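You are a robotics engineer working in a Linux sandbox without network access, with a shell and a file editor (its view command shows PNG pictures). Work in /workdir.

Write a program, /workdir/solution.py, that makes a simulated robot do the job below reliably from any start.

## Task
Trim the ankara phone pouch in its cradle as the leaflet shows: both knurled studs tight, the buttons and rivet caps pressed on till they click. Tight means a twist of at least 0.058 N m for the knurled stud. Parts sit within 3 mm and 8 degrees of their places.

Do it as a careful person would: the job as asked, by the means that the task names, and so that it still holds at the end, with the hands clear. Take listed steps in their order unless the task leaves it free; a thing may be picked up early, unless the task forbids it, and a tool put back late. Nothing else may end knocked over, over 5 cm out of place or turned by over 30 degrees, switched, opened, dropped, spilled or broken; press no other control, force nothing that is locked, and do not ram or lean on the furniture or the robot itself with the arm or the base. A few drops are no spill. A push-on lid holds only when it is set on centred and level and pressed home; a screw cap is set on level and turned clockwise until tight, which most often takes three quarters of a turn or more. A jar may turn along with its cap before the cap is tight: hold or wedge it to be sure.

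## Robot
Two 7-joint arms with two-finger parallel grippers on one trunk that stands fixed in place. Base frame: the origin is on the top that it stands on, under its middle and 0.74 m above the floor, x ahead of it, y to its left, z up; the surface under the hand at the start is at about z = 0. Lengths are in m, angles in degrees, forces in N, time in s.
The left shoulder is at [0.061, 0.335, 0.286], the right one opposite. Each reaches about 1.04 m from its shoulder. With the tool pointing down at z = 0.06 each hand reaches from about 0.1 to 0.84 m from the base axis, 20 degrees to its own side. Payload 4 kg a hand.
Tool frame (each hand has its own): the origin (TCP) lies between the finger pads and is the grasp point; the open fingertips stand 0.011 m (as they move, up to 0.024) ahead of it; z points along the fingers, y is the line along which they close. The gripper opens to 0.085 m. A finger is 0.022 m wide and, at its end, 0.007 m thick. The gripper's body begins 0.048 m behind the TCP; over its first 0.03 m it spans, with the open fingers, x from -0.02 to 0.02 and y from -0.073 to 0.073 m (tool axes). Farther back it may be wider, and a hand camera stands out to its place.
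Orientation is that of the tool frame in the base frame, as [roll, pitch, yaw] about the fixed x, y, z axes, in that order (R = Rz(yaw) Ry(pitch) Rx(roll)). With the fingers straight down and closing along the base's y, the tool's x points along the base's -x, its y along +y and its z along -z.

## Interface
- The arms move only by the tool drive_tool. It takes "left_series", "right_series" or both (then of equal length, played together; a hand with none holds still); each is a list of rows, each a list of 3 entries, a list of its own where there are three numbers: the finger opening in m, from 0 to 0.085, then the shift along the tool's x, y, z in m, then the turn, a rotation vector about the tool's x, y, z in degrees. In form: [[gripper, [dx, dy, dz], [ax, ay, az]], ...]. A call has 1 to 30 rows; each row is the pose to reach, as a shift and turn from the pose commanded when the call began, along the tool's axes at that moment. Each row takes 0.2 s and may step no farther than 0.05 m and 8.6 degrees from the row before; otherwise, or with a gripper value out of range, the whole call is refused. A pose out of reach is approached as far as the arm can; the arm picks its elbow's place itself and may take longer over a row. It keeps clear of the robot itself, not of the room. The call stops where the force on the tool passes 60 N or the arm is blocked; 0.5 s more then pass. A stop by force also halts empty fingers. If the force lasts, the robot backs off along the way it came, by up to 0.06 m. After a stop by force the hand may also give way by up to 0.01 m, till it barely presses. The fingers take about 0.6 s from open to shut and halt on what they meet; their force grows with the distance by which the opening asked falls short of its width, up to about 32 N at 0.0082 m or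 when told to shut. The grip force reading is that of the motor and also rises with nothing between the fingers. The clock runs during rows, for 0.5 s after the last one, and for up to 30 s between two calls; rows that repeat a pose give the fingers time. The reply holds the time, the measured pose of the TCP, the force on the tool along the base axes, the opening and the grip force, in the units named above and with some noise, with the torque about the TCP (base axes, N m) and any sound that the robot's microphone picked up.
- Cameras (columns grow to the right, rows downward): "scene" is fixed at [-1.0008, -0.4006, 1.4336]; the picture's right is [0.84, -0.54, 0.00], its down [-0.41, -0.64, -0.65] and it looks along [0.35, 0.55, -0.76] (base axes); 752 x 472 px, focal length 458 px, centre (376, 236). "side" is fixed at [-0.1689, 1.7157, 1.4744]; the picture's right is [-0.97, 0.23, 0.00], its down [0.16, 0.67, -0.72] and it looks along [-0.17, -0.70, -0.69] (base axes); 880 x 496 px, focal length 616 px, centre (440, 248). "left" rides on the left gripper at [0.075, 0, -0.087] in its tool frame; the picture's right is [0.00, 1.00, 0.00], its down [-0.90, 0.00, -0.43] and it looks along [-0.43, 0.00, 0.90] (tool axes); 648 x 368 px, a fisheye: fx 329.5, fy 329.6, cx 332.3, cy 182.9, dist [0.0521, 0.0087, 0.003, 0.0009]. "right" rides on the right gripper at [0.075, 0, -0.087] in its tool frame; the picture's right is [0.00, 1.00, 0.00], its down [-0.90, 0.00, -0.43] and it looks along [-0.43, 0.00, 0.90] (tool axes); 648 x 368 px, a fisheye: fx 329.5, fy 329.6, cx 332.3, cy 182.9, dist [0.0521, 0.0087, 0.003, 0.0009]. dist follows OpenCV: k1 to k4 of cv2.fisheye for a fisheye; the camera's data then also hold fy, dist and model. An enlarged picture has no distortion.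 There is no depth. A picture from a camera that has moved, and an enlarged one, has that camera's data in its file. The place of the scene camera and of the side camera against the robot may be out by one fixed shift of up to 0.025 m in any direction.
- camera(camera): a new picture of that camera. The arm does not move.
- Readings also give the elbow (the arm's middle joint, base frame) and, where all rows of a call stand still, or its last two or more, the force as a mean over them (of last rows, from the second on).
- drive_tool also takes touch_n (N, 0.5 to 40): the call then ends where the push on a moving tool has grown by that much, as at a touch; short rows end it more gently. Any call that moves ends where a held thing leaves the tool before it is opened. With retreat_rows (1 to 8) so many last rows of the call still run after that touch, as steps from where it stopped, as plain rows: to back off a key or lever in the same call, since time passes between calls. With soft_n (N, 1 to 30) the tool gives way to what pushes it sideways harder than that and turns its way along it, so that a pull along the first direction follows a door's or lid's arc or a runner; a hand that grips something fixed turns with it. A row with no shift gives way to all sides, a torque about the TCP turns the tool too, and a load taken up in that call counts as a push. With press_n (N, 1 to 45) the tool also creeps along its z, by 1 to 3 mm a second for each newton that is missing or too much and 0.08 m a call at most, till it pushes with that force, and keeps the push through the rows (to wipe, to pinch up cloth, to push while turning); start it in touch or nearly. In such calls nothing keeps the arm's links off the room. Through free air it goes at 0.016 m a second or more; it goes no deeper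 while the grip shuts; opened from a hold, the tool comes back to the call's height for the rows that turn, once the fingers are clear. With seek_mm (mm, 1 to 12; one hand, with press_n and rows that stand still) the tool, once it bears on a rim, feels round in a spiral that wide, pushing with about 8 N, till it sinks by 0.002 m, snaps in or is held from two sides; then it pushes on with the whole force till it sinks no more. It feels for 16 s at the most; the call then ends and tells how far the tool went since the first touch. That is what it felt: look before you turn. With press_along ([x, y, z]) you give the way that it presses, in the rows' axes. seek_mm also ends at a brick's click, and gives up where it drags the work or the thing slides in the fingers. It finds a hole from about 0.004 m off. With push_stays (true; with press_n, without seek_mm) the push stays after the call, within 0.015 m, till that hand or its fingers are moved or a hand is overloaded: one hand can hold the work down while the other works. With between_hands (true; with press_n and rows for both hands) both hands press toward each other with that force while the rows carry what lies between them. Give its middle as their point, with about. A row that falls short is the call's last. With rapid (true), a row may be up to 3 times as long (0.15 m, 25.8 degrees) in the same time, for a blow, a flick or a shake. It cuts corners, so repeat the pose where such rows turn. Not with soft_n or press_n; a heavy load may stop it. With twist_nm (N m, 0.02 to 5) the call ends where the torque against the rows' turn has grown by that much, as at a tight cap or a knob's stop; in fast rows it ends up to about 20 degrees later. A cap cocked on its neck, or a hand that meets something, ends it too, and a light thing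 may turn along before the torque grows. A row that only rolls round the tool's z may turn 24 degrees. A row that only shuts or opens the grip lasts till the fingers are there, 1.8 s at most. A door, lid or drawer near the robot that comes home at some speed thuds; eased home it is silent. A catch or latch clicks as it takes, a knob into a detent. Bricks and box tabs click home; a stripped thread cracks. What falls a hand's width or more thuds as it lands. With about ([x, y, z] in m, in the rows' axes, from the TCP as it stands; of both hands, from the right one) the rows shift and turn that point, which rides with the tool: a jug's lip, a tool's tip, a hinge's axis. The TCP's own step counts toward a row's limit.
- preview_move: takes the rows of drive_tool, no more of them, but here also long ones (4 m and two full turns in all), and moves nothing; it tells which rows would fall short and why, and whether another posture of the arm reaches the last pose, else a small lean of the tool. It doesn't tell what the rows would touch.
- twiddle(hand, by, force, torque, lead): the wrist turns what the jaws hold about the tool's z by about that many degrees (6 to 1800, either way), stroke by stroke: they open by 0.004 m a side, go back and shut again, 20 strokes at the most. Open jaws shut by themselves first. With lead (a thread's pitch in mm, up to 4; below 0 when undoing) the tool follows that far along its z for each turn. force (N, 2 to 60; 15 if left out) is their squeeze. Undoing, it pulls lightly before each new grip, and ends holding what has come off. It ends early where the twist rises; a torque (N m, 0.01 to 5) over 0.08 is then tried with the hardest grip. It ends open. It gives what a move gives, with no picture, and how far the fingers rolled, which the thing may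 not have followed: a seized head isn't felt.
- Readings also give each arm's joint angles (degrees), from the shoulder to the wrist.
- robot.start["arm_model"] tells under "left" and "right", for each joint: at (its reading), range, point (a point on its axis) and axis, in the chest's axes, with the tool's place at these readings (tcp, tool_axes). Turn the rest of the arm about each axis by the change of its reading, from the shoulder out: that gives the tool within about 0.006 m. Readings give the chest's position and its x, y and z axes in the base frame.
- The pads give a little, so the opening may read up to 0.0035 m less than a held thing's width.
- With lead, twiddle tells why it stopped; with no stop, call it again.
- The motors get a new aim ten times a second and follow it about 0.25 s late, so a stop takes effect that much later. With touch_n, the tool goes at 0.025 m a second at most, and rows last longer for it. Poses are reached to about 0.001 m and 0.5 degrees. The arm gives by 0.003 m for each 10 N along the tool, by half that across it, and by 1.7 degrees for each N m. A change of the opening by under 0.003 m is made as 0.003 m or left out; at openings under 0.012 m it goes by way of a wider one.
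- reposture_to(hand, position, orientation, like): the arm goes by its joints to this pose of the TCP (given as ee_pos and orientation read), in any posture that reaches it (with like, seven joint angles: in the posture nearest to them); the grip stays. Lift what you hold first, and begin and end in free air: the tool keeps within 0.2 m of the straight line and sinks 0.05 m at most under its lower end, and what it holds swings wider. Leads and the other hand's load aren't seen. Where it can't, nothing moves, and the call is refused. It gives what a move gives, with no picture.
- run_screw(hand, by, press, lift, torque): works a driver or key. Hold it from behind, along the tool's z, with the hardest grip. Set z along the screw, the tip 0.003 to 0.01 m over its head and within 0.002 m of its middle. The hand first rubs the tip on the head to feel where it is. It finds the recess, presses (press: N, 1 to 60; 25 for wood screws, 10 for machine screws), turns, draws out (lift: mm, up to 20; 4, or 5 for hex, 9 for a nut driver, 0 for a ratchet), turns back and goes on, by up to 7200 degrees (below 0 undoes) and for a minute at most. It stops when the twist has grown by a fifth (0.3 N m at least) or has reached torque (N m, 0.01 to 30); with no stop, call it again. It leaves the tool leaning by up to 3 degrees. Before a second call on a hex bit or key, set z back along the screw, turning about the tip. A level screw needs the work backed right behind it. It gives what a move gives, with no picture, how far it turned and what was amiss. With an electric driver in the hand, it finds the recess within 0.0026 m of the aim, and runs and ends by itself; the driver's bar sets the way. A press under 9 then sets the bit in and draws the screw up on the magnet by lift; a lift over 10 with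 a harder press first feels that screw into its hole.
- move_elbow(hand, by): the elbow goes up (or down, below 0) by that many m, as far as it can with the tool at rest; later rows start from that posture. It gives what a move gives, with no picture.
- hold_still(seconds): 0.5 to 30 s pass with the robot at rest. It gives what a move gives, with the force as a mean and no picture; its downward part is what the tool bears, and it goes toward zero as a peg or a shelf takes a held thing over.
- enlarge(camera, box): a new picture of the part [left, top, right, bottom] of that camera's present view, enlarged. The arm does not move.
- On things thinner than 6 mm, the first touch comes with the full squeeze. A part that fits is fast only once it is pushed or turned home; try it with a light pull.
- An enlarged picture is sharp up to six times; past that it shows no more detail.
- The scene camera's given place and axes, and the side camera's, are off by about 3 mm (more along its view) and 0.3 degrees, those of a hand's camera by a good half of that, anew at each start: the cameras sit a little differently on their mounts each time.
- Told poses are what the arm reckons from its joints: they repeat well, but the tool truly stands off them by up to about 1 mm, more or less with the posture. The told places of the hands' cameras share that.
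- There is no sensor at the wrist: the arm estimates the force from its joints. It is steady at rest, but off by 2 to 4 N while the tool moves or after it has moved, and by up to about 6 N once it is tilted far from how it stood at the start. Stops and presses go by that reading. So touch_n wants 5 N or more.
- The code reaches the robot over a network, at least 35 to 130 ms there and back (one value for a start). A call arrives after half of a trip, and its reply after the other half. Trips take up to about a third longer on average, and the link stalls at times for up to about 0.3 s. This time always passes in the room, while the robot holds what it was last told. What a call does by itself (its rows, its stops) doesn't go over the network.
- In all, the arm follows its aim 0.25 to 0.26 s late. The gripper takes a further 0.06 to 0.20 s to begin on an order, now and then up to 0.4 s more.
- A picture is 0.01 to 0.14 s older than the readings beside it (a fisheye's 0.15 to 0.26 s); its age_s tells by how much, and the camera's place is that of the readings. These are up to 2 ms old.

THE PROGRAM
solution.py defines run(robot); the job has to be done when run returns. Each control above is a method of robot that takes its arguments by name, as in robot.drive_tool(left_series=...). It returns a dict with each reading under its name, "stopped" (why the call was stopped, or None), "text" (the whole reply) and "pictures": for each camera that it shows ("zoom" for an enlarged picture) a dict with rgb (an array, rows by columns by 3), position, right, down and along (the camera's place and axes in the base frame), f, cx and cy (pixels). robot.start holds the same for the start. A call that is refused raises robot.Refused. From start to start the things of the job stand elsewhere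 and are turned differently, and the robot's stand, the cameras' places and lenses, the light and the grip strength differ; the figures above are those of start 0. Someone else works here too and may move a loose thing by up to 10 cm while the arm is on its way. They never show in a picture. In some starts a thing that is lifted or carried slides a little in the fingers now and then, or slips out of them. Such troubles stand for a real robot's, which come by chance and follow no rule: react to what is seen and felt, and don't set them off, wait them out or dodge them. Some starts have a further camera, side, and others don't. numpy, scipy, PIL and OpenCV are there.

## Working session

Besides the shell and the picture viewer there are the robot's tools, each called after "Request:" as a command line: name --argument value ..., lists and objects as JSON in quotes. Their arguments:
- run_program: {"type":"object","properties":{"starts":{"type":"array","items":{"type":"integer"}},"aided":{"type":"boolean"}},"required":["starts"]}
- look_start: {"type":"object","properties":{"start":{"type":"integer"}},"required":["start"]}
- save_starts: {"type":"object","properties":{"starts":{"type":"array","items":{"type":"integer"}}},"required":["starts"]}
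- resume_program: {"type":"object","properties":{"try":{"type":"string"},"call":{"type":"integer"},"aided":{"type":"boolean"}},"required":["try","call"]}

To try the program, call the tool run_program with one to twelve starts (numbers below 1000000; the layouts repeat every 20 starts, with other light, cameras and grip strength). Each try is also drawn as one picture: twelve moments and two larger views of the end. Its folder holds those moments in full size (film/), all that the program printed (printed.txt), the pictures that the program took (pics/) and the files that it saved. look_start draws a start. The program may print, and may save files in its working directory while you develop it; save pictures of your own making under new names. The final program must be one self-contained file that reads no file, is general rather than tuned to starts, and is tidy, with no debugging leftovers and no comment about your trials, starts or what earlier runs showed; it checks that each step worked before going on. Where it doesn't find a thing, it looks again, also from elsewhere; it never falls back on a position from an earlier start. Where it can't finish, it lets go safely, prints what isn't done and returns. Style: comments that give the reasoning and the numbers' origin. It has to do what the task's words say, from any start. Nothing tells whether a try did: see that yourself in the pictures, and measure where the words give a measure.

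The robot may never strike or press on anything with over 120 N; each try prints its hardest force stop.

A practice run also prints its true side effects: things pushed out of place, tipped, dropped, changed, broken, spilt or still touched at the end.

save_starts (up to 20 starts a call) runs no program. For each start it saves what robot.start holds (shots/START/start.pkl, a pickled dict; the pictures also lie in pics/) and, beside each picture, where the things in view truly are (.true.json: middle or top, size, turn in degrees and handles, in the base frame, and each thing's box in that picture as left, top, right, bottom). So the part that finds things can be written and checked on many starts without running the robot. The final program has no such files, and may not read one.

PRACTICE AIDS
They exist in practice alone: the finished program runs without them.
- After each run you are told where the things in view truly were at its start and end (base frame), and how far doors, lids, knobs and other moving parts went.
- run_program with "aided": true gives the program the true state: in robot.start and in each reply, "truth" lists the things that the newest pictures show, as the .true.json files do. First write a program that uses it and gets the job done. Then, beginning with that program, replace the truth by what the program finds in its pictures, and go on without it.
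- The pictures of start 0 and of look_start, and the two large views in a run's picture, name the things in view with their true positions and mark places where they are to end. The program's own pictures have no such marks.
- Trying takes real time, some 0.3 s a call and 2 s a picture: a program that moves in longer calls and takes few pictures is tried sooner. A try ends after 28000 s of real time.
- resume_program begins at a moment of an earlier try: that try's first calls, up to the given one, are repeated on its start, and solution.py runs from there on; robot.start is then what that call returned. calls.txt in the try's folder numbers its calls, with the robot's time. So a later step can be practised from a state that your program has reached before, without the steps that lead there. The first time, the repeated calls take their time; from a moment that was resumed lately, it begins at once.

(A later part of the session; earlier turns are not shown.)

```bash
cd /workdir; cat dev/src/60_job.py
```

```text
# --------------------------------------------------------------------------------- job

class Job:
    CARRY_Z = 0.09     # of the TCP: a held part then clears a stud on its post by 15 mm
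    TRIES = 8          # for each step

    def __init__(self, robot):
        self.robot = robot
        self.right, self.left = Hand(robot, "right"), Hand(robot, "left")
        self.hands = self.right, self.left
        self.pouch = self.leaflet = None
        self.loose = {}        # kind -> likely poses of loose parts, best first
        self.stands = []       # blocks for the emptied stands, in the pouch's frame
        self.done = []         # places whose part is on and fastened
        self.failures = []     # (hand, stance) at which a grip or a placing went wrong
        self.attempt = 0       # at the present step; later ones look from elsewhere
        self.heard = 0         # clicks before the present step
        self.astray = False    # its part looked to be on its pin, but did not feel so

    # ---- getting about

    def route(self, start, goal):
        """Waypoints to a goal, over the parts.  The camera stands out 0.1 m, so the wrist turns
        only in a lane between the robot's trunk and the leaflet, and nearly upright."""
        if start.near(goal, 0.075, 10):
            top = max(start.at[2], goal.at[2])
            return [start.raised(top), goal.raised(top), goal]
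        far = self.leaflet.foot.at[0] - 0.135 if self.leaflet else 0.38
        ends = [s.raised(max(s.at[2], self.CARRY_Z)) for s in (start, goal)]
        lane = [Stance(np.array([np.clip(s.at[0], 0.22, far), *s.at[1:]]), s.yaw,
                       float(np.clip(s.lean, -22, 22))) for s in ends]
        return [ends[0], *lane, ends[1], goal]

    def travel(self, hand, goal, step=0.04, rest=2):
        self.clear_way_for(hand)
        hand.move(*self.route(hand.stance, goal), step=step, rest=rest)

    def park(self, hand):
        """Takes a hand up and out to its own side."""
        goal = Stance(np.array([0.35, -0.3 if hand is self.right else 0.62, 0.3]), hand.easy_yaw + 40)
        try:
            if not hand.stance.near(goal, 0.02, 10):
                hand.move(*self.route(hand.stance, goal))
        except Trouble:
            # Going by the joints may dip by 0.05 m, so it has to begin well over the parts.
            if hand.tool.at[2] < self.CARRY_Z + 0.05:
                hand.move(hand.stance.raised(self.CARRY_Z + 0.07))
            hand.unwind(goal)
        if hand.contorted:
            hand.unwind(goal)

    def clear_way_for(self, hand):
        self.park(self.left if hand is self.right else self.right)

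    def in_reach(self, hand, *stances):
        """Whether a hand can travel to these stances in turn, once the other has made way."""
        if not all(hand.comfortable(stance) for stance in stances):
            return False
        self.clear_way_for(hand)
        legs = zip((hand.stance, *stances), stances)
        return hand.reaches([point for leg in legs for point in self.route(*leg)])

    def vantage(self, hand, point, yaws, distance, sidestep=0.0):
        """A stance in reach, as upright as may be, from which a hand sees a point, and one
        beside it."""
        for lean, yaw, side in itertools.product((0, 10, -10, 20, -20), yaws, {sidestep, -sidestep}):
            stance = facing(point, yaw, lean, distance)
            pair = stance.shifted(side * stance.pose.axes[:, 1]), stance
            if (all(clearance(s, hand.OPEN, [], self.leaflet) > 0.015 for s in pair)
                    and self.in_reach(hand, *pair)):
                return pair
        return None

    # ---- looking round

    def overview(self, hand, x, y, leans):
        """Wide pictures from 0.3 m up, steep and slanting, each also enlarged in two halves."""
        views = []
        at = np.array([x, y, 0.3]) + [(0, 0, 0), (-0.04, 0.05, 0), (0.02, -0.05, 0)][self.attempt % 3]
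        for lean in leans:
            stance = Stance(at, 0.0 if hand is self.right else -15.0, lean)
            if self.in_reach(hand, stance):
                hand.gap = hand.OPEN
                self.travel(hand, stance)
                views += [hand.picture(), hand.enlarge([40, 0, 340, 230]),
                          hand.enlarge([324, 0, 624, 230])]
        return views

    def find_pouch(self):
        """Finds the pouch in wide pictures, and gives them."""
        views = []
        for y in (0.08, -0.15, 0.2):
            views += self.overview(self.right, 0.33, y, (22, -8))
            pose = spot_pouch([view for view in views if view.dist is not None])
            if pose:
                self.pouch = self.pouch or Pouch(pose)
                # If it has not been moved, the pose from close by is the better one.
                if norm(pose.at - self.pouch.pose.at) > 6 * MM or abs(wrap(pose.yaw - self.pouch.pose.yaw)) > 3:
                    self.pouch.pose = pose
                return views
        raise Trouble("the pouch is not to be seen")

    def plain(self, views, kind):
        """Views without what is known to look like a kind of part: the print, mounted parts."""
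        if kind.colour == "navy":
            views = [self.pouch.without_print(view) for view in views]
        for place in self.done:
            if place.kind.colour == kind.colour or (kind, place.kind) == (CAP, WHITE):
                views = [v.painted(v.cover(place.kind, place.on(self.pouch.pose))) for v in views]
        return views

    def survey(self):
        """Looks over the table within reach and lists where the parts still wanted seem to be."""
        views = self.find_pouch()
        x, y = self.pouch.pose.at[:2]
        views += self.overview(self.right, x + 0.03, y - 0.31, (-8, 22))
        views += self.overview(self.left, x + 0.06, max(y + 0.33, 0.5), (22, 0))
        self.leaflet = self.leaflet or Leaflet([v for v in views if v.dist is not None], self.pouch.pose)
        # Large parts come first and claim their ground: a corner of the band looks like a strap.
        claimed, plain, self.loose = [], {}, {}
        for kind in sorted(filter(self.wanted, KINDS), key=lambda kind: -kind.size.prod()):
            if kind.colour not in plain:
                plain[kind.colour] = self.plain(views, kind)
            # A level of 11 mm cuts a stud on the table or on the board; the rest lie higher.
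            level = Pose.level(x + 0.06, y - 0.06, 11 * MM if kind is STUD else 21 * MM)
            points = grid(level, 0.3, 0.48, 3 * MM if kind.flat else 1.5 * MM)
            poses = [pose for _, pose in candidates(plain[kind.colour], kind, points, 14)
                     if self.is_free(kind, pose.at, claimed)]
            # Of two like parts the one nearer the pouch goes first, for it may be in the way.
            likely = sorted(poses[:self.wanted(kind)], key=lambda p: norm(p.at - self.pouch.pose.at))
            self.loose[kind] = likely + poses[len(likely):5]
            claimed += [(kind, pose) for pose in likely]

    def wanted(self, kind):
        return sum(place.kind is kind and place not in self.done for place in LEAFLET_STEPS)

    def is_free(self, kind, point, claimed):
        """Rules out the leaflet's own pictures, and parts of this colour that are known."""
        x, y, _ = self.leaflet.foot.local(point)
        return not (x > -4 * MM and abs(y) < 0.225 + 0.3 * x) and not any(
            other.colour == kind.colour and block_of(other, pose).gap_to(point) < 4 * MM
            for other, pose in claimed)

    def calibrate(self, hand):
        """Corrects a hand camera's mount on the bare pins, and learns the pouch's print."""
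        views, poses = [], []
        hand.gap = hand.OPEN
        middle = self.pouch.pose.place([9 * MM, 0, 0])
        for distance in (0.12, 0.14):
            for yaw in (0, -90, -180) if hand is self.right else (-90, -180, -270):
                stances = self.vantage(hand, middle, [yaw, yaw - 30, yaw + 30], distance)
                if stances:
                    self.travel(hand, stances[0], rest=4)
                    view = hand.look(middle, 0.09)
                    share, pose = fit_pins(view, self.pouch.pose)
                    if share > SEEN:
                        views.append(view)
                        poses.append(pose)
            if len(views) >= 3:
                mount, pose, misfit = solve_mount(views, poses)
                if misfit < 0.5 * MM:
                    hand.mount, self.pouch.pose = mount, pose
                    for view in views:
                        self.pouch.learn(view, fit_outline([view], PINS, pose, SLIDE + RISE + SPIN)[1])
                    return
        raise Trouble(f"the {hand.side} camera does not make out the pins")

    def relocate(self, hand, point):
        """Finds the pouch anew round a point, in the frame of this hand as it stands."""
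        if not (self.pouch.locate(hand.look(point, 0.06))
                or self.pouch.locate(hand.look((point + self.pouch.pose.at) / 2, 0.09), 20 * MM)):
            raise Trouble("the pouch's print is not recognised")

    def inspect(self, kind, point):
        """A part's pose from two close pictures 60 mm apart, or None if it is not there."""
        yaws = np.roll([0, 45, -45, 90, -90, 135, -135], -3 * self.attempt)
        for hand in sorted(self.hands, key=lambda hand: abs(norm(point - hand.shoulder) - 0.45)):
            stances = self.vantage(hand, point, hand.easy_yaw + yaws, 0.09, 0.06)
            if stances:
                hand.gap, views = hand.OPEN, []
                for stance in stances:
                    self.travel(hand, stance, rest=3)
                    views.append(hand.look(point, 0.022 + 0.55 * kind.size.max()))
                if block_of(CLOTH, self.pouch.pose).gap_to(point) < 0:
                    self.pouch.locate(hand.look(point, 0.07))
                return measure(views, self.plain(views, kind), kind, point)
        return None

    def find(self, kind):
        """The pose of a loose part."""
        while self.loose.get(kind):
            pose = self.inspect(kind, self.loose[kind].pop(0).at)
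            if pose:
                self.loose[kind] = [other for other in self.loose[kind]
                                    if norm((other.at - pose.at)[:2]) > 0.012]
                return pose
        raise Trouble(f"no loose {kind.name} is to be seen")

    def refit(self, hand, kind, pose, reach):
        """A part's pose in a new picture, from a good guess; None if it is not there."""
        view = hand.look(pose.place(kind.middle), 0.55 * kind.size.max() + reach + 3 * MM)
        spin = SPIN if kind.flat else []
        tries = [slide_outline([view], kind, pose.nudged(np.r_[np.zeros(5), off]), reach)
                 for off in ((-3, -1.5, 0, 1.5, 3) if spin else (0,))]
        share, pose = fit_outline([view], kind, max(tries, key=lambda t: t[0])[1], SLIDE + spin)
        return pose if share > 0.7 * SEEN else None

    # ---- taking a part

    def planner(self, kind, pose):
        """A planner that knows the fixture, the mounted parts and the other loose ones."""
        blocks = fixture_blocks(self.pouch.pose)
        blocks += [replace(stand, pose=self.pouch.pose @ stand.pose) for stand in self.stands]
        blocks += [block_of(place.kind, place.on(self.pouch.pose)) for place in self.done]
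        for other, poses in self.loose.items():
            blocks += [block_of(other, guess.shifted(-4 * MM * Z))
                       for guess in poses[:self.wanted(other) - (other is kind)]
                       if norm((guess.at - pose.place(kind.middle))[:2]) > 12 * MM]
        return Planner(kind, pose, self.pouch.pose, blocks, self.leaflet, self.failures)

    def choose(self, plans):
        """The best plan that is in reach, if any.  Plans are tried in bands of like cost, hand
        by hand, since the other hand has to make way for each trial.  Those of a band are much
        alike, so only some are tried."""
        plans = sorted((plan for plan in plans if plan.cost < 100), key=lambda plan: plan.cost)
        for _, band in itertools.groupby(plans, lambda plan: (plan.cost - plans[0].cost) // 5):
            band = list(band)
            for hand in dict.fromkeys(plan.hand for plan in band):
                own = [plan for plan in band if plan.hand is hand]
                for plan in own[:3] + own[3::max(1, len(own) // 8)]:
                    if self.in_reach(hand, plan.pick, plan.drop):
                        return plan
        return None

    def plan(self, place, pose, moves):
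        """How to take a part.  One that does not lie square and upright, or leaves the fingers
        too little room, is first laid down on a free spot; less readily with each such move."""
        planner = self.planner(place.kind, pose)
        plans = planner.to_seat(self.hands, place) if pose.tilt < 0.01 else []
        if min((plan.cost for plan in plans), default=math.inf) > 12 + 8 * moves:
            plans += [replace(plan, cost=plan.cost + 12) for either in planner.both_ways()
                      for plan in either.to_free_spot(self.hands)]
        plan = self.choose(plans)
        if not plan:
            raise Trouble(f"there is no room to grip the {place.kind.name}")
        return plan

    def draw_out(self, kind, pose):
        """Draws a flat part that has fallen where it can't be gripped toward more room; tells
        whether it did."""
        if not kind.flat or on_stand(kind, pose):
            return False
        planner = self.planner(kind, pose)
        failures = sum(norm((stance.at - pose.at)[:2]) < 0.04 for _, stance in self.failures)
        # From a cost of 13 on, the fingers would meet something.
        if any(plan.cost + 7 * failures < 13 for either in planner.both_ways()
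               for hand in self.hands for plan in either.all_picks(hand)):
            return False
        plan = self.choose(planner.strokes(self.hands))
        if plan:
            hand, way = plan.hand, (plan.drop.at - plan.pick.at) * [1, 1, 0]
            hand.gap = 0.0
            self.travel(hand, plan.pick.shifted(0.015 * Z))
            if not hand.sink(0.025):
                raise Trouble(f"the {kind.name} is no longer where it was")
            hand.push(6, 2.0, way)
            hand.back_off(0.02)
            self.loose[kind].insert(0, Pose(pose.place(kind.middle) + way / 2))
        return bool(plan)

    def grip(self, plan, kind, pose):
        """Grips a part and measures how it lies in the fingers."""
        hand, width = plan.hand, grip_span(kind, pose, plan.pick.yaw)[1]
        hand.gap = width + 2 * MARGIN
        height = pose.place(kind.cloud)[:, 2].max() - underside(kind, pose) + 8 * MM
        self.travel(hand, plan.pick.shifted(height * Z), rest=3)
        seen = self.refit(hand, kind, pose, 4.5 * MM)
        if not seen:
            raise Trouble(f"the {kind.name} is no longer where it was")
        stance, _ = grip_stance(kind, seen, plan.pick.yaw + wrap(seen.yaw - pose.yaw), plan.pick.lean,
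                                plan.aside)
        hand.move(stance.shifted(height * Z))
        hand.settle(stance.at + height * Z, tolerance=0.7 * MM)
        touched = hand.sink(height, step=3 * MM, force=8)
        if touched and hand.tool.at[2] > stance.at[2] + 1.5 * MM:
            raise Trouble(f"the fingers met something beside the {kind.name}")
        if kind.flat and not on_stand(kind, pose):
            # There are only 4 mm to take hold of, so the fingertips feel for the ground.
            hand.sink(5 * MM, step=0.8 * MM)
            hand.back_off(fingertip(width) - fingertip(hand.gap))
        elif not touched:
            hand.settle(stance.at, tolerance=0.5 * MM)
        # 5 mm short of the width squeezes with about 27 N, which marks none of the parts.
        hand.set_gap(width - 5 * MM)
        # The closing fingers centre the part between them.
        held = hand.tool.inverse() @ seen
        held.at[1] -= hand.tool.local(grip_span(kind, seen, stance.yaw)[0])[1]
        hand.load = Load(kind, held, width)
        hand.check_hold()
        seen = plan.to_seat and self.refit(hand, kind, hand.tool @ held, 2.5 * MM)
        if seen:
            # So if it is seen off their middle, it is the camera's mount that is still out.
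            seen = hand.tool.inverse() @ seen
            error = seen.place(kind.middle)[1] * Y
            hand.mount = hand.mount.shifted(-error)
            hand.load.held = held if kind.metal else seen.shifted(-error)
        if on_stand(kind, pose):
            x, y, peg = np.multiply(STANDS[kind], MM)
            self.stands.append(Block(self.pouch.pose.inverse() @ pose, (x, y), STAND_Z + peg))
        hand.lift(0.012, step=0.004)

    def lay_down(self, hand, stance):
        """Lays the held part on the board under a stance."""
        kind = hand.load.kind
        self.travel(hand, stance, step=0.025)
        hand.sink(Planner.HOVER + 5 * MM, step=2 * MM)
        hand.back_off(MM)
        self.loose.setdefault(kind, []).insert(0, Pose((hand.tool @ hand.load.held).place(kind.middle)))
        hand.let_go()

    # ---- setting it on its pins

    def clicked(self):
        return self.right.clicks + self.left.clicks > self.heard

    def lower(self, hand, place, goal):
        """Lowers the held part onto a goal; tells whether the pins went into its holes."""
        def height():
            return ((hand.tool @ hand.load.held).at[2] - goal[2]) / MM

        hand.settle(goal + (max(place.pins) + 0.5) * MM * Z, hand.load.held.at)
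        # A hole's rim may catch on a pin's taper.  Each new light push then draws it on further.
        for _ in range(5):
            before = height()
            hand.sink((before - place.loose + 1) * MM)
            hand.check_hold()
            # Leaning fingers meet the cloth before the part does.
            if height() < place.loose + 1.2 or hand.lowest < goal[2] + 1.5 * MM or self.clicked():
                return True
            if before - height() < 0.25:
                break
        # A part that missed stands on the tips.  One that has them well inside slides on alone.
        return height() < min(place.pins) - 1.6

    def set_down(self, hand, place, drop):
        """Carries the held part to its place, and lets it go on its pins."""
        kind, gripped = place.kind, hand.load.held
        hover = (max(place.pins) + 4) * MM * Z
        self.travel(hand, drop.shifted(hover), step=0.025, rest=3)
        # A hole takes a pin's tip that is up to 1.6 mm off; after two misses the aim feels round.
        for trial, off in enumerate(1.3 * MM * np.array([0 * X, 0 * X, X, -X, Y, -Y])):
            hand.check_hold()
            self.relocate(hand, place.on(self.pouch.pose).at)
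            # Only a new picture tells if the part has slid in the fingers.  But it misleads if the
            # part slid down, and on metal that mirrors the pads, so it is believed by turns.
            seen = trial % 2 == kind.metal and self.refit(hand, kind, hand.tool @ gripped, 2.5 * MM)
            hand.load.held = hand.tool.inverse() @ seen if seen else gripped
            part, target = hand.tool @ hand.load.held, place.on(self.pouch.pose)
            goal = target.at + turn(Z, hand.stance.yaw) @ off
            askew = wrap(target.yaw - part.yaw, 180) if kind.flat else 0.0
            hand.move(Stance(hand.stance.at + goal + hover - part.at, hand.stance.yaw + askew,
                             hand.stance.lean))
            if self.lower(hand, place, goal):
                hand.let_go()
                self.astray = False
                return
            hand.back_off((goal + hover - (hand.tool @ hand.load.held).at)[2])
        raise Trouble(f"the {kind.name} does not go onto its pin")

    def bring(self, place):
        """Gets a loose part onto its pins; gives the hand that did, or None if it was on them."""
        kind, pose = place.kind, None
        for moves in range(8):
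            before, pose = pose, self.find(kind)
            # A stud is left on its post in any case: its thread may have taken.
            if place.holds(self.pouch.pose, pose) and not (self.astray and kind.snaps):
                return None
            stuck = before and norm((pose.at - before.at)[:2]) < 3 * MM
            if not stuck and self.draw_out(kind, pose):
                continue
            plan = self.plan(place, pose, moves)
            try:
                self.grip(plan, kind, pose)
                if plan.to_seat:
                    self.set_down(plan.hand, place, plan.drop)
                    return plan.hand
                self.lay_down(plan.hand, plan.drop)
            except Trouble:
                self.failures.append((plan.hand, plan.hand.stance))
                raise
        raise Trouble(f"the {kind.name} does not come to lie upright")

    # ---- fastening

    def over_seat(self, place, hand):
        """Brings a hand straight over a seat, free to turn; this hand if it can."""
        above = place.on(self.pouch.pose).at * [1, 1, 0] + (POUCH_Z + 0.085) * Z
        for hand in dict.fromkeys((hand, *self.hands)):
            yaws = [hand.stance.yaw, *(hand.easy_yaw + np.array([0, -60, 60]))]
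            for yaw in np.roll(yaws, -self.attempt):
                low = Stance(above - 0.06 * Z, yaw)
                if (all(hand.comfortable(Stance(low.at, yaw + more)) for more in (-60, 60))
                        and self.in_reach(hand, Stance(above, yaw), low)):
                    hand.gap = hand.OPEN
                    self.travel(hand, Stance(above, yaw), rest=3)
                    self.relocate(hand, place.on(self.pouch.pose).at)
                    return hand
        raise Trouble(f"no hand reaches straight down on the {place.kind.name}")

    def sits(self, hand, place):
        """Whether a picture from over its seat shows a part on its pins."""
        # A stud may be anywhere along its thread, so it is looked for half way.
        target = place.on(self.pouch.pose).shifted(min(place.loose, 2.2) * MM * Z)
        view = hand.look(target.place(place.kind.middle), 0.55 * place.kind.size.max() + 8 * MM)
        return self.clicked() or (not self.astray and lies_at(view, place.kind, target))

    def feel_top(self, hand, place):
        """Sets the shut fingertips on a round part; gives its height above its seat in mm."""
        home = place.on(self.pouch.pose).at + (place.kind.size[2] + fingertip(0.0)) * Z
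        above = (place.loose + 7) * MM
        hand.set_gap(0.0)
        hand.move(Stance(home + (above + 2 * MM) * Z, hand.stance.yaw), step=0.02)
        hand.settle(home + above * Z, tolerance=0.9 * MM)
        hand.sink(above + 3 * MM)
        return (hand.tool.at[2] - home[2]) / MM

    def press_home(self, hand, place):
        """Presses a button or cap with the shut fingertips until it clicks.  The grip alone
        could not: a part slides in it at about 27 N."""
        for force in (25, 45, 45):
            if not self.clicked():
                hand.push(force, 1.4)
        if not self.clicked():
            self.astray = True
            raise Trouble(f"the {place.kind.name} does not click")

    def screw_home(self, hand, place):
        """Runs a stud down its post and tightens it."""
        width = STUD.size[0]
        # At 5 mm over the strap the fingertips hold the knurl all the way down, and they pass
        # over the strap's own pin and D-ring.
        axis = place.on(self.pouch.pose).at + (5 * MM + fingertip(width)) * Z
        hand.back_off(5 * MM)
        hand.set_gap(width + 2 * MARGIN)
        hand.settle(axis + 0.015 * Z)
        if hand.sink(0.015, step=3 * MM, force=8):
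            raise Trouble("the fingers met something beside the stud")
        # The thread's 4.4 mm at a pitch of 0.7 mm are 2300 degrees.  The twist asked for is about
        # twice the 0.058 N m that count as tight, and it has to come up twice running.
        yaw, stops = hand.stance.yaw, 0
        for _ in range(8):
            hand.settle(axis)
            hand.set_gap(width - 3.5 * MM)
            stopped = hand.twiddle(by=720, force=20, torque=0.11, lead=0.7)
            hand.set_gap(width + 1.5 * MARGIN)
            hand.move(Stance(hand.stance.at, yaw))
            stops = stops + 1 if "rose to the torque" in str(stopped) else 0
            if stops == 2:
                hand.back_off(0.02)
                if self.feel_top(hand, place) < place.loose / 2:
                    return
                break
        raise Trouble("the stud does not come down tight")

    def fasten(self, hand, place):
        """Feels that a round part is on its pin, and screws or presses it home."""
        # A bare pin is 2.7 mm or more lower, and a part that leans on it 3 mm or more higher.
        # The touch is good to about 1 mm, and is doubted more with each try.
        height, slack = self.feel_top(hand, place), 0.15 * self.attempt
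        if not self.clicked() and not -1.5 - slack < height < place.loose + 1.8 + slack:
            self.astray = True
            raise Trouble(f"the {place.kind.name} does not feel to be on its pin")
        (self.screw_home if place.kind is STUD else self.press_home)(hand, place)
        hand.back_off(0.02)

    def study_band(self, hand, place):
        """Learns the band's dots, from where enough of the print shows beside it."""
        point = self.pouch.pose.place([-25 * MM, 0, 0])
        for yaw in hand.easy_yaw + np.array([45, -45]):
            stances = self.vantage(hand, point, [yaw, yaw - 30, yaw + 30], 0.11)
            if stances:
                self.travel(hand, stances[0], rest=4)
                view = hand.look(point, 0.08)
                if self.pouch.locate(view):
                    self.pouch.learn_patch(view, place)

    # ---- the whole

    def free_hands(self):
        """After a mishap: lays down what is still held, and takes both hands up and away."""
        for hand in sorted(self.hands, key=lambda hand: hand.tool.at[2]):
            if hand.holds_load() and not self.clicked():
                hand.back_off(0.02)
                planner = self.planner(hand.load.kind, hand.tool @ hand.load.held)
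                planner.gap = hand.load.width + 2 * MARGIN
                for _, stance in planner.free_spots(hand, hand.stance.lean)[:20]:
                    if self.in_reach(hand, stance):
                        self.lay_down(hand, stance)
                        break
            if hand.load or hand.tool.at[2] < self.CARRY_Z:
                hand.let_go()
            self.park(hand)

    def prepare(self):
        if not self.attempt:
            self.survey()
        for hand in (self.left, self.right):
            self.calibrate(hand)

    def fit(self, place):
        """One step of the leaflet."""
        kind = place.kind
        # After a mishap the part may well sit on its pins: it was let go, or slipped, over them.
        hand = self.attempt and self.over_seat(place, self.right)
        if not (hand and self.sits(hand, place)):
            if self.attempt:
                self.loose[kind].insert(0, Pose(place.on(self.pouch.pose).place(kind.middle)))
            carrier = self.bring(place)
            hand = self.over_seat(place, carrier if carrier and kind is not STUD else self.right)
            if carrier and not self.sits(hand, place):
                raise Trouble(f"the {kind.name} is not on its pin")
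        if kind is BAND:
            self.study_band(hand, place)
        elif not kind.flat and not self.clicked():
            self.fasten(hand, place)
        self.done.append(place)

    def persist(self, step, *arguments):
        """Does a step; after a mishap it takes stock of the table and tries again."""
        self.heard, self.failures, self.astray = self.right.clicks + self.left.clicks, [], False
        for self.attempt in range(self.TRIES):
            try:
                if self.attempt:
                    self.free_hands()
                    self.survey()
                return step(*arguments)
            except (Trouble, self.robot.Refused) as trouble:
                print(f"Mishap: {trouble}")
        raise Trouble("the step keeps failing")

    def trim(self):
        self.persist(self.prepare)
        for place in LEAFLET_STEPS:
            self.persist(self.fit, place)


def run(robot):
    job = Job(robot)
    for step in (job.trim, job.free_hands):
        try:
            step()
        except (Trouble, robot.Refused) as trouble:
            print(f"Giving up: {trouble}")
    missing = [place.kind.name for place in LEAFLET_STEPS if place not in job.done]
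    print("Not done: " + ", ".join(missing) if missing else "The pouch is trimmed.")
```

```bash
cd /workdir; cat dev/src/00_head.py dev/src/10_parts.py dev/src/25_find.py
```

```text
"""Trim the ankara phone pouch as its leaflet shows.

The leaflet's order is: two strap loops, two knurled studs, the closing tab, the large
button, three covered buttons, the pocket band and two rivet caps.  Every part goes the
same way: it is found in survey pictures, measured from two sides close up, gripped,
measured again in the fingers over its pin, set down by touch, checked in a new picture,
and then screwed or pressed home.

Lengths are in m and angles in degrees.  Sizes of parts and fingers were measured in
enlarged hand-camera pictures; every place comes from the pictures of the present run.
"""
import copy
import itertools
import math
from dataclasses import dataclass, field, replace

import cv2
import numpy as np
from scipy.optimize import least_squares
from scipy.spatial import cKDTree
from scipy.spatial.transform import Rotation

MM = 0.001
X, Y, Z = np.eye(3)


class Trouble(Exception):
    """A step did not work; the text says what was seen or felt."""


def turn(axis, degrees):
    return Rotation.from_rotvec(np.multiply(axis, degrees), degrees=True).as_matrix()


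def wrap(degrees, period=360.0):
    return (degrees + period / 2) % period - period / 2


def ramp(value, low, high):
    return np.clip((value - low) / (high - low), 0.0, 1.0)


def norm(vector):
    return float(np.linalg.norm(vector))


@dataclass
class Pose:
    """A frame: its origin and its axes (as columns) in the frame that holds it."""
    at: np.ndarray
    axes: np.ndarray = field(default_factory=lambda: np.eye(3))

    @staticmethod
    def level(x, y, z, yaw=0.0):
        return Pose(np.array([x, y, z], float), turn(Z, yaw))

    @property
    def yaw(self):
        return math.degrees(math.atan2(self.axes[1, 0], self.axes[0, 0]))

    @property
    def tilt(self):
        return math.degrees(math.acos(np.clip(self.axes[2, 2], -1.0, 1.0)))

    def place(self, points):
        return np.asarray(points) @ self.axes.T + self.at

    def local(self, points):
        return (np.asarray(points) - self.at) @ self.axes

    def inverse(self):
        return Pose(-self.at @ self.axes, self.axes.T)

    def shifted(self, by):
        return Pose(self.at + by, self.axes)

    def nudged(self, step):
        """Shifted by step[:3] and turned about its origin by the rotation vector step[3:]."""
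        return Pose(self.at + step[:3], turn(step[3:], 1.0) @ self.axes)

    def __matmul__(self, inner):
        return Pose(self.place(inner.at), self.axes @ inner.axes)


# ------------------------------------------------------------------------------- parts

def circle(radius, z, x=0.0, y=0.0, count=32):
    angles = np.linspace(0, 2 * np.pi, count, endpoint=False)
    return np.c_[x + radius * np.cos(angles), y + radius * np.sin(angles), np.full(count, z)] * MM


@dataclass(eq=False)
class Kind:
    """A kind of thing.  Its frame stands in the middle of its underside, z up."""
    name: str
    colour: str
    bodies: list           # clouds of points, each the corners of a convex body
    rings: list            # (circle, +1 on the top or -1 underneath): holes and prints
    flat: bool = False
    metal: bool = False
    snaps: bool = False    # it is pressed onto its pin

    def __post_init__(self):
        self.cloud = np.concatenate(self.bodies)
        self.size = np.ptp(self.cloud, axis=0)
        self.middle = np.array([0.0, 0.0, self.size[2] / 2])

    def seam(self, inset):
        """40 points on each side of a rectangle that lies so far inside the top's edge."""
        corners = np.c_[rectangle(*(self.size[:2] / 2 - inset)), np.full(4, self.size[2])]
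        return np.linspace(corners, np.roll(corners, -1, 0), 50, axis=1)[:, 5:-5].reshape(-1, 3)


def turned(profile, x=0.0, y=0.0, count=48):
    """A turned body, from its (radius, height) profile in mm."""
    return np.concatenate([circle(r, z, x, y, count) for r, z in profile])


def domed_part(name, colour, radius, height, dome, chamfer=0.5, marks=(2.5,)):
    """A button or cap: a drum, its lower edge broken, under an elliptic dome."""
    profile = [(radius - chamfer, 0), (radius, chamfer)] + [
        (radius * math.cos(a) + 0.01, height - dome * (1 - math.sin(a)))
        for a in np.radians(range(0, 91, 15))]
    return Kind(name, colour, [turned(profile)], [(circle(r, 0), -1) for r in marks],
                metal=colour == "chrome", snaps=True)


def flat_part(name, colour, corners, holes, rounding):
    """A 4 mm thick patch with 5 mm holes and rounded edges."""
    edge = [(1.6 + rounding * math.sin(a), z + side * rounding * (1 - math.cos(a)))
            for z, side in ((0, 1), (4, -1)) for a in np.radians([0, 45, 90])]
    body = np.concatenate([turned(edge, x, y, 16)
                           for x, y in corners - (1.6 + rounding) * np.sign(corners)])
    return Kind(name, colour, [body], [(circle(2.5, 4, x, y, 16), 1) for x, y in holes], True)


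def rectangle(half_x, half_y):
    return [(half_x, half_y), (-half_x, half_y), (-half_x, -half_y), (half_x, -half_y)]


STRAP = flat_part("strap loop", "navy", rectangle(24, 10), [(-17, 0), (5, 0)], 0.4)
TAB = flat_part("closing tab", "yellow", [(34, 20), (-21.5, 20), (-34, 13), (-34, -13),
                                          (-21.5, -20), (34, -20)], [(-16, 0), (22, 0)], 1.1)
BAND = flat_part("pocket band", "navy", rectangle(24, 45), [(0, 34), (0, -34)], 1.4)
STUD = Kind("knurled stud", "yellow", [turned([(4.5, 0), (7.0, 3), (7.25, 3.5), (7.25, 11.4), (7.0, 12)])],
            [(circle(2.3, 12), 1), (circle(2.9, 0), -1), (circle(4.0, 0), -1)], metal=True)
LARGE = domed_part("large button", "navy", 13.5, 11, 3)
WHITE, ORANGE, GREEN = (domed_part(colour + " button", colour, 10.5, 10, 3)
                        for colour in ("white", "orange", "green"))
CAP = domed_part("rivet cap", "chrome", 7, 8.4, 2.4, 0.9, (3.05, 6.1))
KINDS = STRAP, STUD, TAB, LARGE, WHITE, ORANGE, GREEN, BAND, CAP
D_RING = np.roll(circle(11.5, 2, x=28), 8, axis=0)[:17]       # along a strap's brass wire

# Half the sides of the stands that the parts lie on at first, and the height of any peg, in mm.
STANDS = {STRAP: (20, 6, 0), TAB: (15, 11, 0), BAND: (13, 25, 0), LARGE: (9, 9, 5), CAP: (5, 5, 5),
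          **dict.fromkeys((WHITE, ORANGE, GREEN), (7, 7, 5)), STUD: (5, 5, 0)}

TABLE_Z, BOARD_Z, STAND_Z, POUCH_Z = 0.0, 9 * MM, 17 * MM, 27 * MM
LEVELS = TABLE_Z, BOARD_Z, STAND_Z, POUCH_Z, POUCH_Z + 4 * MM

# The pouch's frame lies in the middle of its top, x toward the tab's end and y toward the
# dotted stripe.  Its 4 mm pins have pointed tips; the two threaded posts are only chamfered.
CLOTH = Kind("pouch", "cloth", [np.c_[rectangle(90, 50), np.zeros(4)] * MM], [], True)
PIN_PLACES = [(-58, 34, 9.7), (-58, -34, 9.7), (-9, 31, 6.2), (-9, 0, 6.2), (-9, -31, 6.2),
              (31, 35, 6.2), (31, -35, 6.2), (38, 0, 10.2), (76, 0, 6.2)]
PINS = Kind("pins", "white",
            [turned([(2, 0), (2, h - 2.5), (0.9, h)], x, y, 16) for x, y, h in PIN_PLACES]
            + [turned([(2, 0), (2, 12.2), (1.3, 13)], 53, y, 16) for y in (35, -35)], [])


@dataclass(eq=False)
class Place:
    """Where a part belongs.  All in mm: its seat in the pouch's frame, the heights of its
    pins above the seat, and how high it rests there before it is fastened."""
    kind: Kind
    seat: tuple
    pins: tuple
    loose: float = 0.0

    def on(self, pouch):
        return pouch @ Pose.level(*np.multiply(self.seat, MM))

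    def holds(self, pouch, pose):
        """Whether a part at a pose sits on this place's pins.  A round part's middle can be
        there in no other way, which is well, since the tilt of bright metal is hard to see."""
        error = self.on(pouch).inverse() @ pose
        x, y, z = (error.place(self.kind.middle) - self.kind.middle) / MM
        askew = wrap(error.yaw, 180 if self.kind is BAND else 360)
        square = not self.kind.flat or (error.tilt < 5 and abs(askew) < 5)
        return square and math.hypot(x, y) < 2.5 and -3 < z < self.loose + 2.5


LEAFLET_STEPS = [
    Place(STRAP, (48, 35, 0), (6.2, 13)), Place(STRAP, (48, -35, 0), (6.2, 13)),
    Place(STUD, (53, 35, 4), (9,), 4.4), Place(STUD, (53, -35, 4), (9,), 4.4),
    Place(TAB, (54, 0, 0), (6.2, 10.2)),
    Place(LARGE, (38, 0, 4), (6.2,), 1.2),
    Place(WHITE, (-9, 31, 0), (6.2,), 1.2), Place(ORANGE, (-9, 0, 0), (6.2,), 1.2),
    Place(GREEN, (-9, -31, 0), (6.2,), 1.2),
    Place(BAND, (-58, 0, 0), (9.7, 9.7)),
    Place(CAP, (-58, 34, 4), (5.7,), 2.0), Place(CAP, (-58, -34, 4), (5.7,), 2.0)]


def colour_map(rgb, colour, step):
    """How much each pixel of a plan with this step looks like the colour, from 0 to 1.

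    The logarithms of red/green and blue/green hardly change with the light.  They read about
    (-0.1, 0.5) on navy, (0.5, 0.5) on magenta, (0.25, -1.1) on yellow and brass, (0.6, -0.8)
    on orange, (-0.8, -0.5) on green, (0.3, -0.3) on wood and (-0.1, 0) on the board.
    """
    smooth = cv2.GaussianBlur(rgb, (0, 0), max(0.5, 0.8 * MM / step))
    log = np.log(smooth.astype(np.float32) + 6.0)
    red, blue = log[..., 0] - log[..., 1], log[..., 2] - log[..., 1]
    yellow = ramp(-blue - red, 0.3, 0.6)
    if colour == "yellow":
        return yellow * ramp(red, -0.3, -0.1)
    if colour == "navy":
        return ramp(blue - np.maximum(red, 0), 0.18, 0.33)
    if colour == "cloth":
        return ramp(blue, 0.12, 0.27)
    if colour == "green":
        return ramp(-red, 0.35, 0.6)
    if colour == "orange":
        return ramp(red, 0.2, 0.35) * ramp(-blue, 0.4, 0.6) * ramp(red + 0.4 * blue, 0.0, 0.1)
    grey = 1 - ramp(np.hypot(red, blue + 0.06), 0.17, 0.3)
    around = cv2.medianBlur(smooth[..., 0], round(20 * MM / step) * 2 + 1)
    bright = ramp(log[..., 0] - np.log(around + 6.0), 0.05, 0.3)
    if colour == "white":
        return grey * bright
    # Chrome has no hue of its own, but it glitters where the board and shadows are smooth.
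    detail = log[..., 0] - cv2.GaussianBlur(log[..., 0], (0, 0), 2 * MM / step)
    glitter = ramp(np.sqrt(cv2.GaussianBlur(detail ** 2, (0, 0), 1.5 * MM / step)), 0.012, 0.05)
    return ramp(cv2.GaussianBlur(grey, (0, 0), 1.5 * MM / step), 0.5, 0.9) * np.maximum(glitter, bright)


def stencil(corners, step, half):
    """A filter that gives the mean inside a convex outline less twice that of a belt round it."""
    mask = np.zeros((2 * half + 1,) * 2, np.uint8)
    hull = cv2.convexHull(np.round((corners[:, :2] / step + half) * 16).astype(np.int32))
    cv2.fillConvexPoly(mask, hull, 1, shift=4)
    away = cv2.distanceTransform(1 - mask, cv2.DIST_L2, 3) * step
    belt = (away > 4 * MM) & (away < 10 * MM)
    return (mask / mask.sum() - 2 * belt / belt.sum()).astype(np.float32)


def match_shape(image, cloud, step, yaws):
    """For each pixel, the best response of a colour map to an outline, and the yaw of it."""
    half = int((np.hypot(cloud[:, 0], cloud[:, 1]).max() + 10 * MM) / step) + 1
    scores = np.array([cv2.filter2D(image, -1, stencil(cloud @ turn(Z, yaw).T, step, half),
                                    borderType=cv2.BORDER_REPLICATE) for yaw in yaws])
    return scores.max(0), np.asarray(yaws)[scores.argmax(0)]


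def candidates(views, kind, points, count):
    """The likeliest places of a part on a grid of points, by colour and size: (score, pose)."""
    step = norm(points[0, 1] - points[0, 0])
    near = np.ones((int(12 * MM / step) | 1,) * 2)
    scores, yaws = [], []
    for view in views:
        rgb, shown = view.plan(points)
        # What is hidden may have any colour: else a corner of the band would pass for a strap.
        image = np.where(shown, colour_map(rgb, kind.colour, step), 0.5).astype(np.float32)
        score, yaw = match_shape(image, kind.cloud, step, range(0, 180, 6) if kind.flat else [0])
        scores.append(np.maximum(score, 0))
        yaws.append(yaw)
    # Views from different sides put a tall part up to 6 mm apart, and brass that mirrors the
    # light has no colour in some of them, so the two best views nearby count.
    support = np.sort([cv2.dilate(score, near) for score in scores], axis=0)[-2:].mean(0)
    scores = np.array(scores)
    merit = 0.9 * support + 0.1 * scores.max(0)
    found = []
    for _ in range(count):
        best = np.unravel_index(merit.argmax(), merit.shape)
        if merit[best] < 0.12:
            break
        yaw = yaws[scores[:, best[0], best[1]].argmax()][best]
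        found.append((float(merit[best]), Pose(points[best], turn(Z, yaw))))
        merit[np.linalg.norm(points - points[best], axis=-1) < 0.55 * kind.size[:2].sum()] = 0
    return found


def outline(kind, pose, view, rings=True):
    """Points of a part on the edges that a view should show, and the edges' normals there."""
    points, tangents = [], []
    for body in kind.bodies:
        pixels = view.project(pose.place(body))
        hull = cv2.convexHull(pixels.astype(np.float32), returnPoints=False)[:, 0]
        hull = np.r_[hull, hull[0]]
        sides = np.diff(pixels[hull], axis=0)
        run = np.r_[0, np.cumsum(np.linalg.norm(sides, axis=1))]
        count = int(np.clip(run[-1] / view.scale(pose.at) / (0.7 * MM), 20, 140))
        marks = np.linspace(0, run[-1], count, endpoint=False)
        points.append(np.stack([np.interp(marks, run, column) for column in body[hull].T], -1))
        tangents.append(sides[np.searchsorted(run, marks, "right") - 1])
    sight = pose.local(view.camera.at)
    for ring, side in kind.rings if rings else ():
        if side * sight[2] > 0.25 * norm(sight):
            seen = view.project(pose.place(ring))
            points.append(ring)
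            tangents.append(np.roll(seen, -1, 0) - np.roll(seen, 1, 0))
    normals = np.concatenate(tangents)[:, ::-1] * [1, -1]
    return np.concatenate(points), normals / np.linalg.norm(normals, axis=1, keepdims=True)


def edge_strength(view, blur, pixels, normals):
    """The colour gradient across and along the expected edge, at rows of pixels per normal."""
    xx, xy, yy = np.moveaxis(sample(view.filtered(blur)[0], pixels), -1, 0)
    nx, ny = normals.T[..., None].astype(np.float32)
    across = np.maximum(xx * nx * nx + 2 * xy * nx * ny + yy * ny * ny, 0)
    return np.sqrt(across), np.sqrt(np.maximum(xx + yy - across, 0))


def stitching(view, kind, pose, blur=1.0, moved=np.zeros((1, 2))):
    """How much lighter the four seams of a flat part, 2.2 mm inside its edges, are than the cloth
    on both sides of them, for each shift in pixels.  The band's edge hardly shows on the pouch's
    stripe of the same cloth, but its seams do."""
    lines = (view.project(pose.place(kind.seam(inset * MM))) for inset in (2.2, 1.3, 3.1))
    seam, *beside = (sample(view.filtered(blur)[1], line[:, None] + moved).reshape(4, 40, -1).mean(1)
                     for line in lines)
    return seam - np.maximum(*beside)


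def slide_outline(views, kind, pose, reach, step=0.35 * MM):
    """Tries the outline at level shifts of up to reach; gives the best score and pose."""
    shifts = grid(Pose(np.zeros(3)), reach, reach, step).reshape(-1, 3)
    total = 0.0
    for view in views:
        points, normals = outline(kind, pose, view)
        pixels = view.project(pose.place(points))
        moved = view.project(pose.at + shifts) - view.project(pose.at)
        blur = 0.7 * step * view.scale(pose.at)
        across, along = edge_strength(view, blur, pixels[:, None] + moved, normals)
        total = total + np.mean(across / (across + 2 * along + 0.03), axis=0)
        if kind.flat:
            total = total + stitching(view, kind, pose, blur, moved).mean(0)
    return float(total.max()) / len(views), pose.shifted(shifts[total.argmax()])


def edge_offsets(view, kind, pose, reach, blur):
    """For each outline point, how far off along its normal the nearest clear edge lies (m)."""
    points, normals = outline(kind, pose, view)
    scale = view.scale(pose.at)
    offsets = np.linspace(-reach, reach, 33)
    pixels = view.project(pose.place(points))
    across, along = edge_strength(view, blur * scale,
                                  pixels[:, None] + normals[:, None] * offsets[:, None] * scale,
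                                  normals)
    inner = across[:, 1:-1]
    peaks = (inner >= across[:, :-2]) & (inner > across[:, 2:]) & (inner > 2 * along[:, 1:-1])
    merit = peaks * (inner > 0.015) * inner * np.exp(-(offsets[1:-1] / reach) ** 2)
    clear = (merit.max(1) > 0) & view.inside(pixels, 5)
    return points[clear], normals[clear], offsets[1:-1][merit.argmax(1)][clear], len(points)


SLIDE, SPIN = [0, 1], [5]          # components of a step as Pose.nudged takes it
RISE, TILT = [2], [3, 4]
FREE = SLIDE + RISE + TILT + SPIN
SEEN = 0.4                         # an outline with this share on edges is the part's


def fit_outline(views, kind, pose, free, coarse=1):
    """Draws an outline onto the edges within about coarse mm; gives the share of it that then
    lies on one, and its pose."""
    unit = np.diag([MM, MM, MM, 1.0, 1.0, 1.0])[free]
    size, blur = coarse * MM, min(coarse, 5) * 0.1 * MM
    for reach in (0.9, 0.7, 0.5, 0.5):
        slopes, offsets = [], []
        for view in views:
            points, normals, offset, _ = edge_offsets(view, kind, pose, reach * size, blur)
            here = view.project(pose.place(points))
            slopes.append(np.array([np.sum((view.project(pose.nudged(u).place(points)) - here)
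                                           * normals, 1) for u in unit]).T / view.scale(pose.at))
            offsets.append(offset)
        slopes, offsets = np.concatenate(slopes) / size, np.concatenate(offsets) / size
        step = np.zeros(len(free))
        for _ in range(8):
            weighted = slopes.T / (1 + ((offsets - slopes @ step) / 0.15) ** 2)
            step = np.linalg.solve(weighted @ slopes + 0.01 * np.eye(len(free)), weighted @ offsets)
        pose = pose.nudged(step @ unit)
    shares = [np.sum(abs(offset) < 0.3 * size) / count for *_, offset, count
              in (edge_offsets(view, kind, pose, 0.6 * size, blur) for view in views)]
    return float(min(shares)), pose


def lies_at(view, kind, pose):
    """Whether a view shows a part at a pose, within the play that it has on its pins."""
    if not kind.flat:
        share, fitted = fit_outline([view], kind, slide_outline([view], kind, pose, 3 * MM)[1], SLIDE)
        # A part has 0.55 or more of its outline on edges; the print round a bare pin has 0.45 at most.
        return share > 0.48 and norm(fitted.at - pose.at) < 2.7 * MM
    shifts = grid(pose, 1.6 * MM, 1.6 * MM, 0.2 * MM).reshape(-1, 3)
    moved = view.project(shifts) - view.project(pose.at)
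    spin = math.degrees(1.5 * MM / (kind.size.max() - 0.022))
    poses = [pose @ Pose.level(0, 0, rise * MM, yaw)
             for rise in (-1, 0, 1) for yaw in np.linspace(-spin, spin, 9)]
    # The weakest of the four seams has a contrast of 0.2 or more; off the pins it is under 0.03.
    return max(stitching(view, kind, pose, 1.0, moved).min(0).max() for pose in poses) > 0.05


def centred(kind, axes, middle):
    return Pose(middle - axes @ kind.middle, axes)


def underside(kind, pose):
    return float(pose.place(kind.cloud)[:, 2].min())


def along_sight(view, point, z):
    """The point at height z on a view's line of sight to a point."""
    ray = point - view.camera.at
    return view.camera.at + ray * (z - view.camera.at[2]) / ray[2]


def resting_fits(views, kind, spot):
    """Fits of a part that lies squarely on one of the known levels, near a spot of its colour."""
    if kind.flat:
        attitudes = [turn(Z, spot.yaw + end + off) for end in (0, 180) for off in (-3, -1.5, 0, 1.5, 3)]
    else:
        attitudes = [np.eye(3), turn(Y, 180)] + [turn(Z, a) @ turn(Y, 90) for a in range(0, 360, 15)]
    tries = []
    for axes, level in itertools.product(attitudes, LEVELS):
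        height = -((kind.cloud - kind.middle) @ axes[2]).min()
        pose = centred(kind, axes, along_sight(views[-1], spot.at, level + height))
        # The spot of a cap is drawn toward the edge of its shadow by up to 9 mm.
        tries.append(slide_outline(views, kind, pose, (9 if kind is CAP else 5) * MM, 0.5 * MM))
    # A round part gets its chance upright, on its side and upside down alike.
    poses = [pose for _, pose in sorted(tries, key=lambda t: -t[0])]
    groups = [[pose for pose in poses if round(pose.tilt) == tilt] for tilt in (0, 90, 180)]
    fits = []
    for pose in (pose for group in groups for pose in group[:8]):
        spin = SPIN if kind.flat or abs(pose.tilt - 90) < 45 else []
        pose = slide_outline(views, kind, pose, MM, 0.25 * MM)[1]
        pose = fit_outline(views, kind, pose, SLIDE + spin)[1]
        # The cameras tell heights to 1 or 2 mm, so the height is free for the verdict.
        share, free = fit_outline(views, kind, pose, SLIDE + RISE + spin)
        if abs(free.at[2] - pose.at[2]) < 3 * MM:
            fits.append((share - 15 * abs(free.at[2] - pose.at[2]), pose))
    return fits


def leaning_fits(views, patches, kind, spot):
    """Fits of a part in any attitude: first to the patch of its colour, then to its edges."""
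    if kind.flat:
        attitudes = [spot.axes] + [spot.axes @ turn(axis, tilt)
                                   for tilt in (30, 70) for axis in (X, -X, Y, -Y)]
    else:
        attitudes = [np.eye(3)] + [turn(Z, a) @ turn(Y, tilt)
                                   for tilt in (35, 70) for a in range(0, 360, 45)]
    tries = []
    for axes, z in itertools.product(attitudes, (0.008, 0.022, 0.036)):
        pose = centred(kind, axes, along_sight(views[-1], spot.at, z))
        for coarse in (4 + kind.size.max() / (10 * MM), 5, 2):
            share, pose = fit_outline(patches, kind, pose, FREE, coarse)
        tries.append((share, pose))
    fits = []
    for _, pose in sorted(tries, key=lambda t: -t[0])[:24]:
        # A patch of colour hardly tells the two ends of a part apart.
        for axes in (pose.axes, pose.axes @ turn(Z if kind.flat else Y, 180)):
            twin = fit_outline(views, kind, centred(kind, axes, pose.place(kind.middle)), FREE, 2)[1]
            fits.append(fit_outline(views, kind, twin, FREE))
    return fits


def hole_verdict(views, kind, pose):
    """From -1 to 1: whether the hole under a button or cap is dark where it ought to show."""
    verdicts = []
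    for view in views:
        sight = pose.local(view.camera.at)
        if kind.snaps and sight[2] < -0.25 * norm(sight):
            hole, face = (sample(view.rgb, view.project(pose.place(circle(r, 0)))[None]).sum(-1) + 30
                          for r in (1.5, 3.6))
            verdicts.append(2 * ramp(np.percentile(np.log(face / hole), 25), 0.0, 0.3) - 1)
    return float(np.mean(verdicts)) if verdicts else 0.0


def colour_verdict(patches, kind, pose):
    """How much more of the part's colour there is within its outline than just outside it."""
    verdicts = []
    for view in patches:
        middle = view.project(pose.place(kind.middle))
        spokes = view.project(pose.place(outline(kind, pose, view, rings=False)[0])) - middle
        beyond = 1 + 2.5 * MM * view.scale(pose.at) / np.linalg.norm(spokes, axis=1, keepdims=True)
        rows = middle + np.array([0.4 * spokes, 0.65 * spokes, 0.85 * spokes, beyond * spokes])
        likeness = np.maximum(sample(view.rgb[..., 0], rows) - 100.0, 0).mean(1) / 150
        verdicts.append(likeness[:3].mean() - likeness[3])
    return float(np.mean(verdicts))


def levelled(kind, pose):
    """A part that seems to lean a little near a known level is taken to lie squarely on it."""
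    x, y, z = pose.place(kind.middle) - kind.middle
    level = min(LEVELS, key=lambda level: abs(level - z))
    slight = pose.tilt < (6 if kind.flat else 12) and abs(level - z) < 3.5 * MM
    return Pose.level(x, y, level, pose.yaw) if slight else pose


def ring_end(views, pose):
    """A strap's pose, turned end for end if its D-ring shows only at the other end."""
    brass = [view.patches("yellow", pose.at) for view in views]
    twin = pose @ Pose.level(0, 0, 0, 180)
    here, there = (np.mean([sample(view.rgb[..., 0], view.project(p.place(D_RING))[None])
                            for view in brass]) for p in (pose, twin))
    # The patches run from 100 to 250, and along a D-ring they read 190 or more.
    return twin if here < 125 and there > 160 else pose


def measure(views, plain, kind, near):
    """A loose part's pose from close views of two sides, or None if it is not near there.

    plain holds the same views with what is known to have the part's colour painted out.
    """
    spots = candidates(plain[-1:], kind, grid(Pose(near), 0.06, 0.06, MM), 3)
    patches = [view.patches(kind.colour, near) for view in plain]
    for score, spot in sorted(spots, key=lambda s: norm(s[1].at - near)):
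        if score < 0.15 or norm(spot.at - near) > 0.04:
            continue
        # A free fit catches more stray edges than a bound one, most of all on metal, whose
        # sides mirror the ground.  So it has to be clearly better.
        fits = [(share, (0.25 if kind.metal else 0.12) - 0.08 * (abs(pose.tilt - 90) < 45), pose)
                for share, pose in resting_fits(views, kind, spot)]
        fits += [(share, 0.0, pose) for share, pose in leaning_fits(views, patches, kind, spot)]
        rated = []
        for share, bonus, pose in fits:
            if share > 0.3 and underside(kind, pose) > -3 * MM:
                colour = colour_verdict(patches, kind, pose)
                # Share and colour add up to 1.3 or more on a part, and to under 1.2 on anything
                # else; brass reads 0.1 less, and chrome can be told by its edges alone.
                sure = share > 0.53 if kind is CAP else share + colour > 1.25 - 0.1 * kind.metal
                seams = np.mean([stitching(view, kind, pose) for view in views]) if kind.flat else 0.0
                merit = share + bonus + 0.3 * colour + 0.2 * hole_verdict(views, kind, pose) + seams
                rated += [(merit, pose)] if sure or (seams > 0.15 and colour > 0.3) else []
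        if rated:
            pose = levelled(kind, max(rated, key=lambda fit: fit[0])[1])
            return ring_end(views, pose) if kind is STRAP else pose
    return None
```

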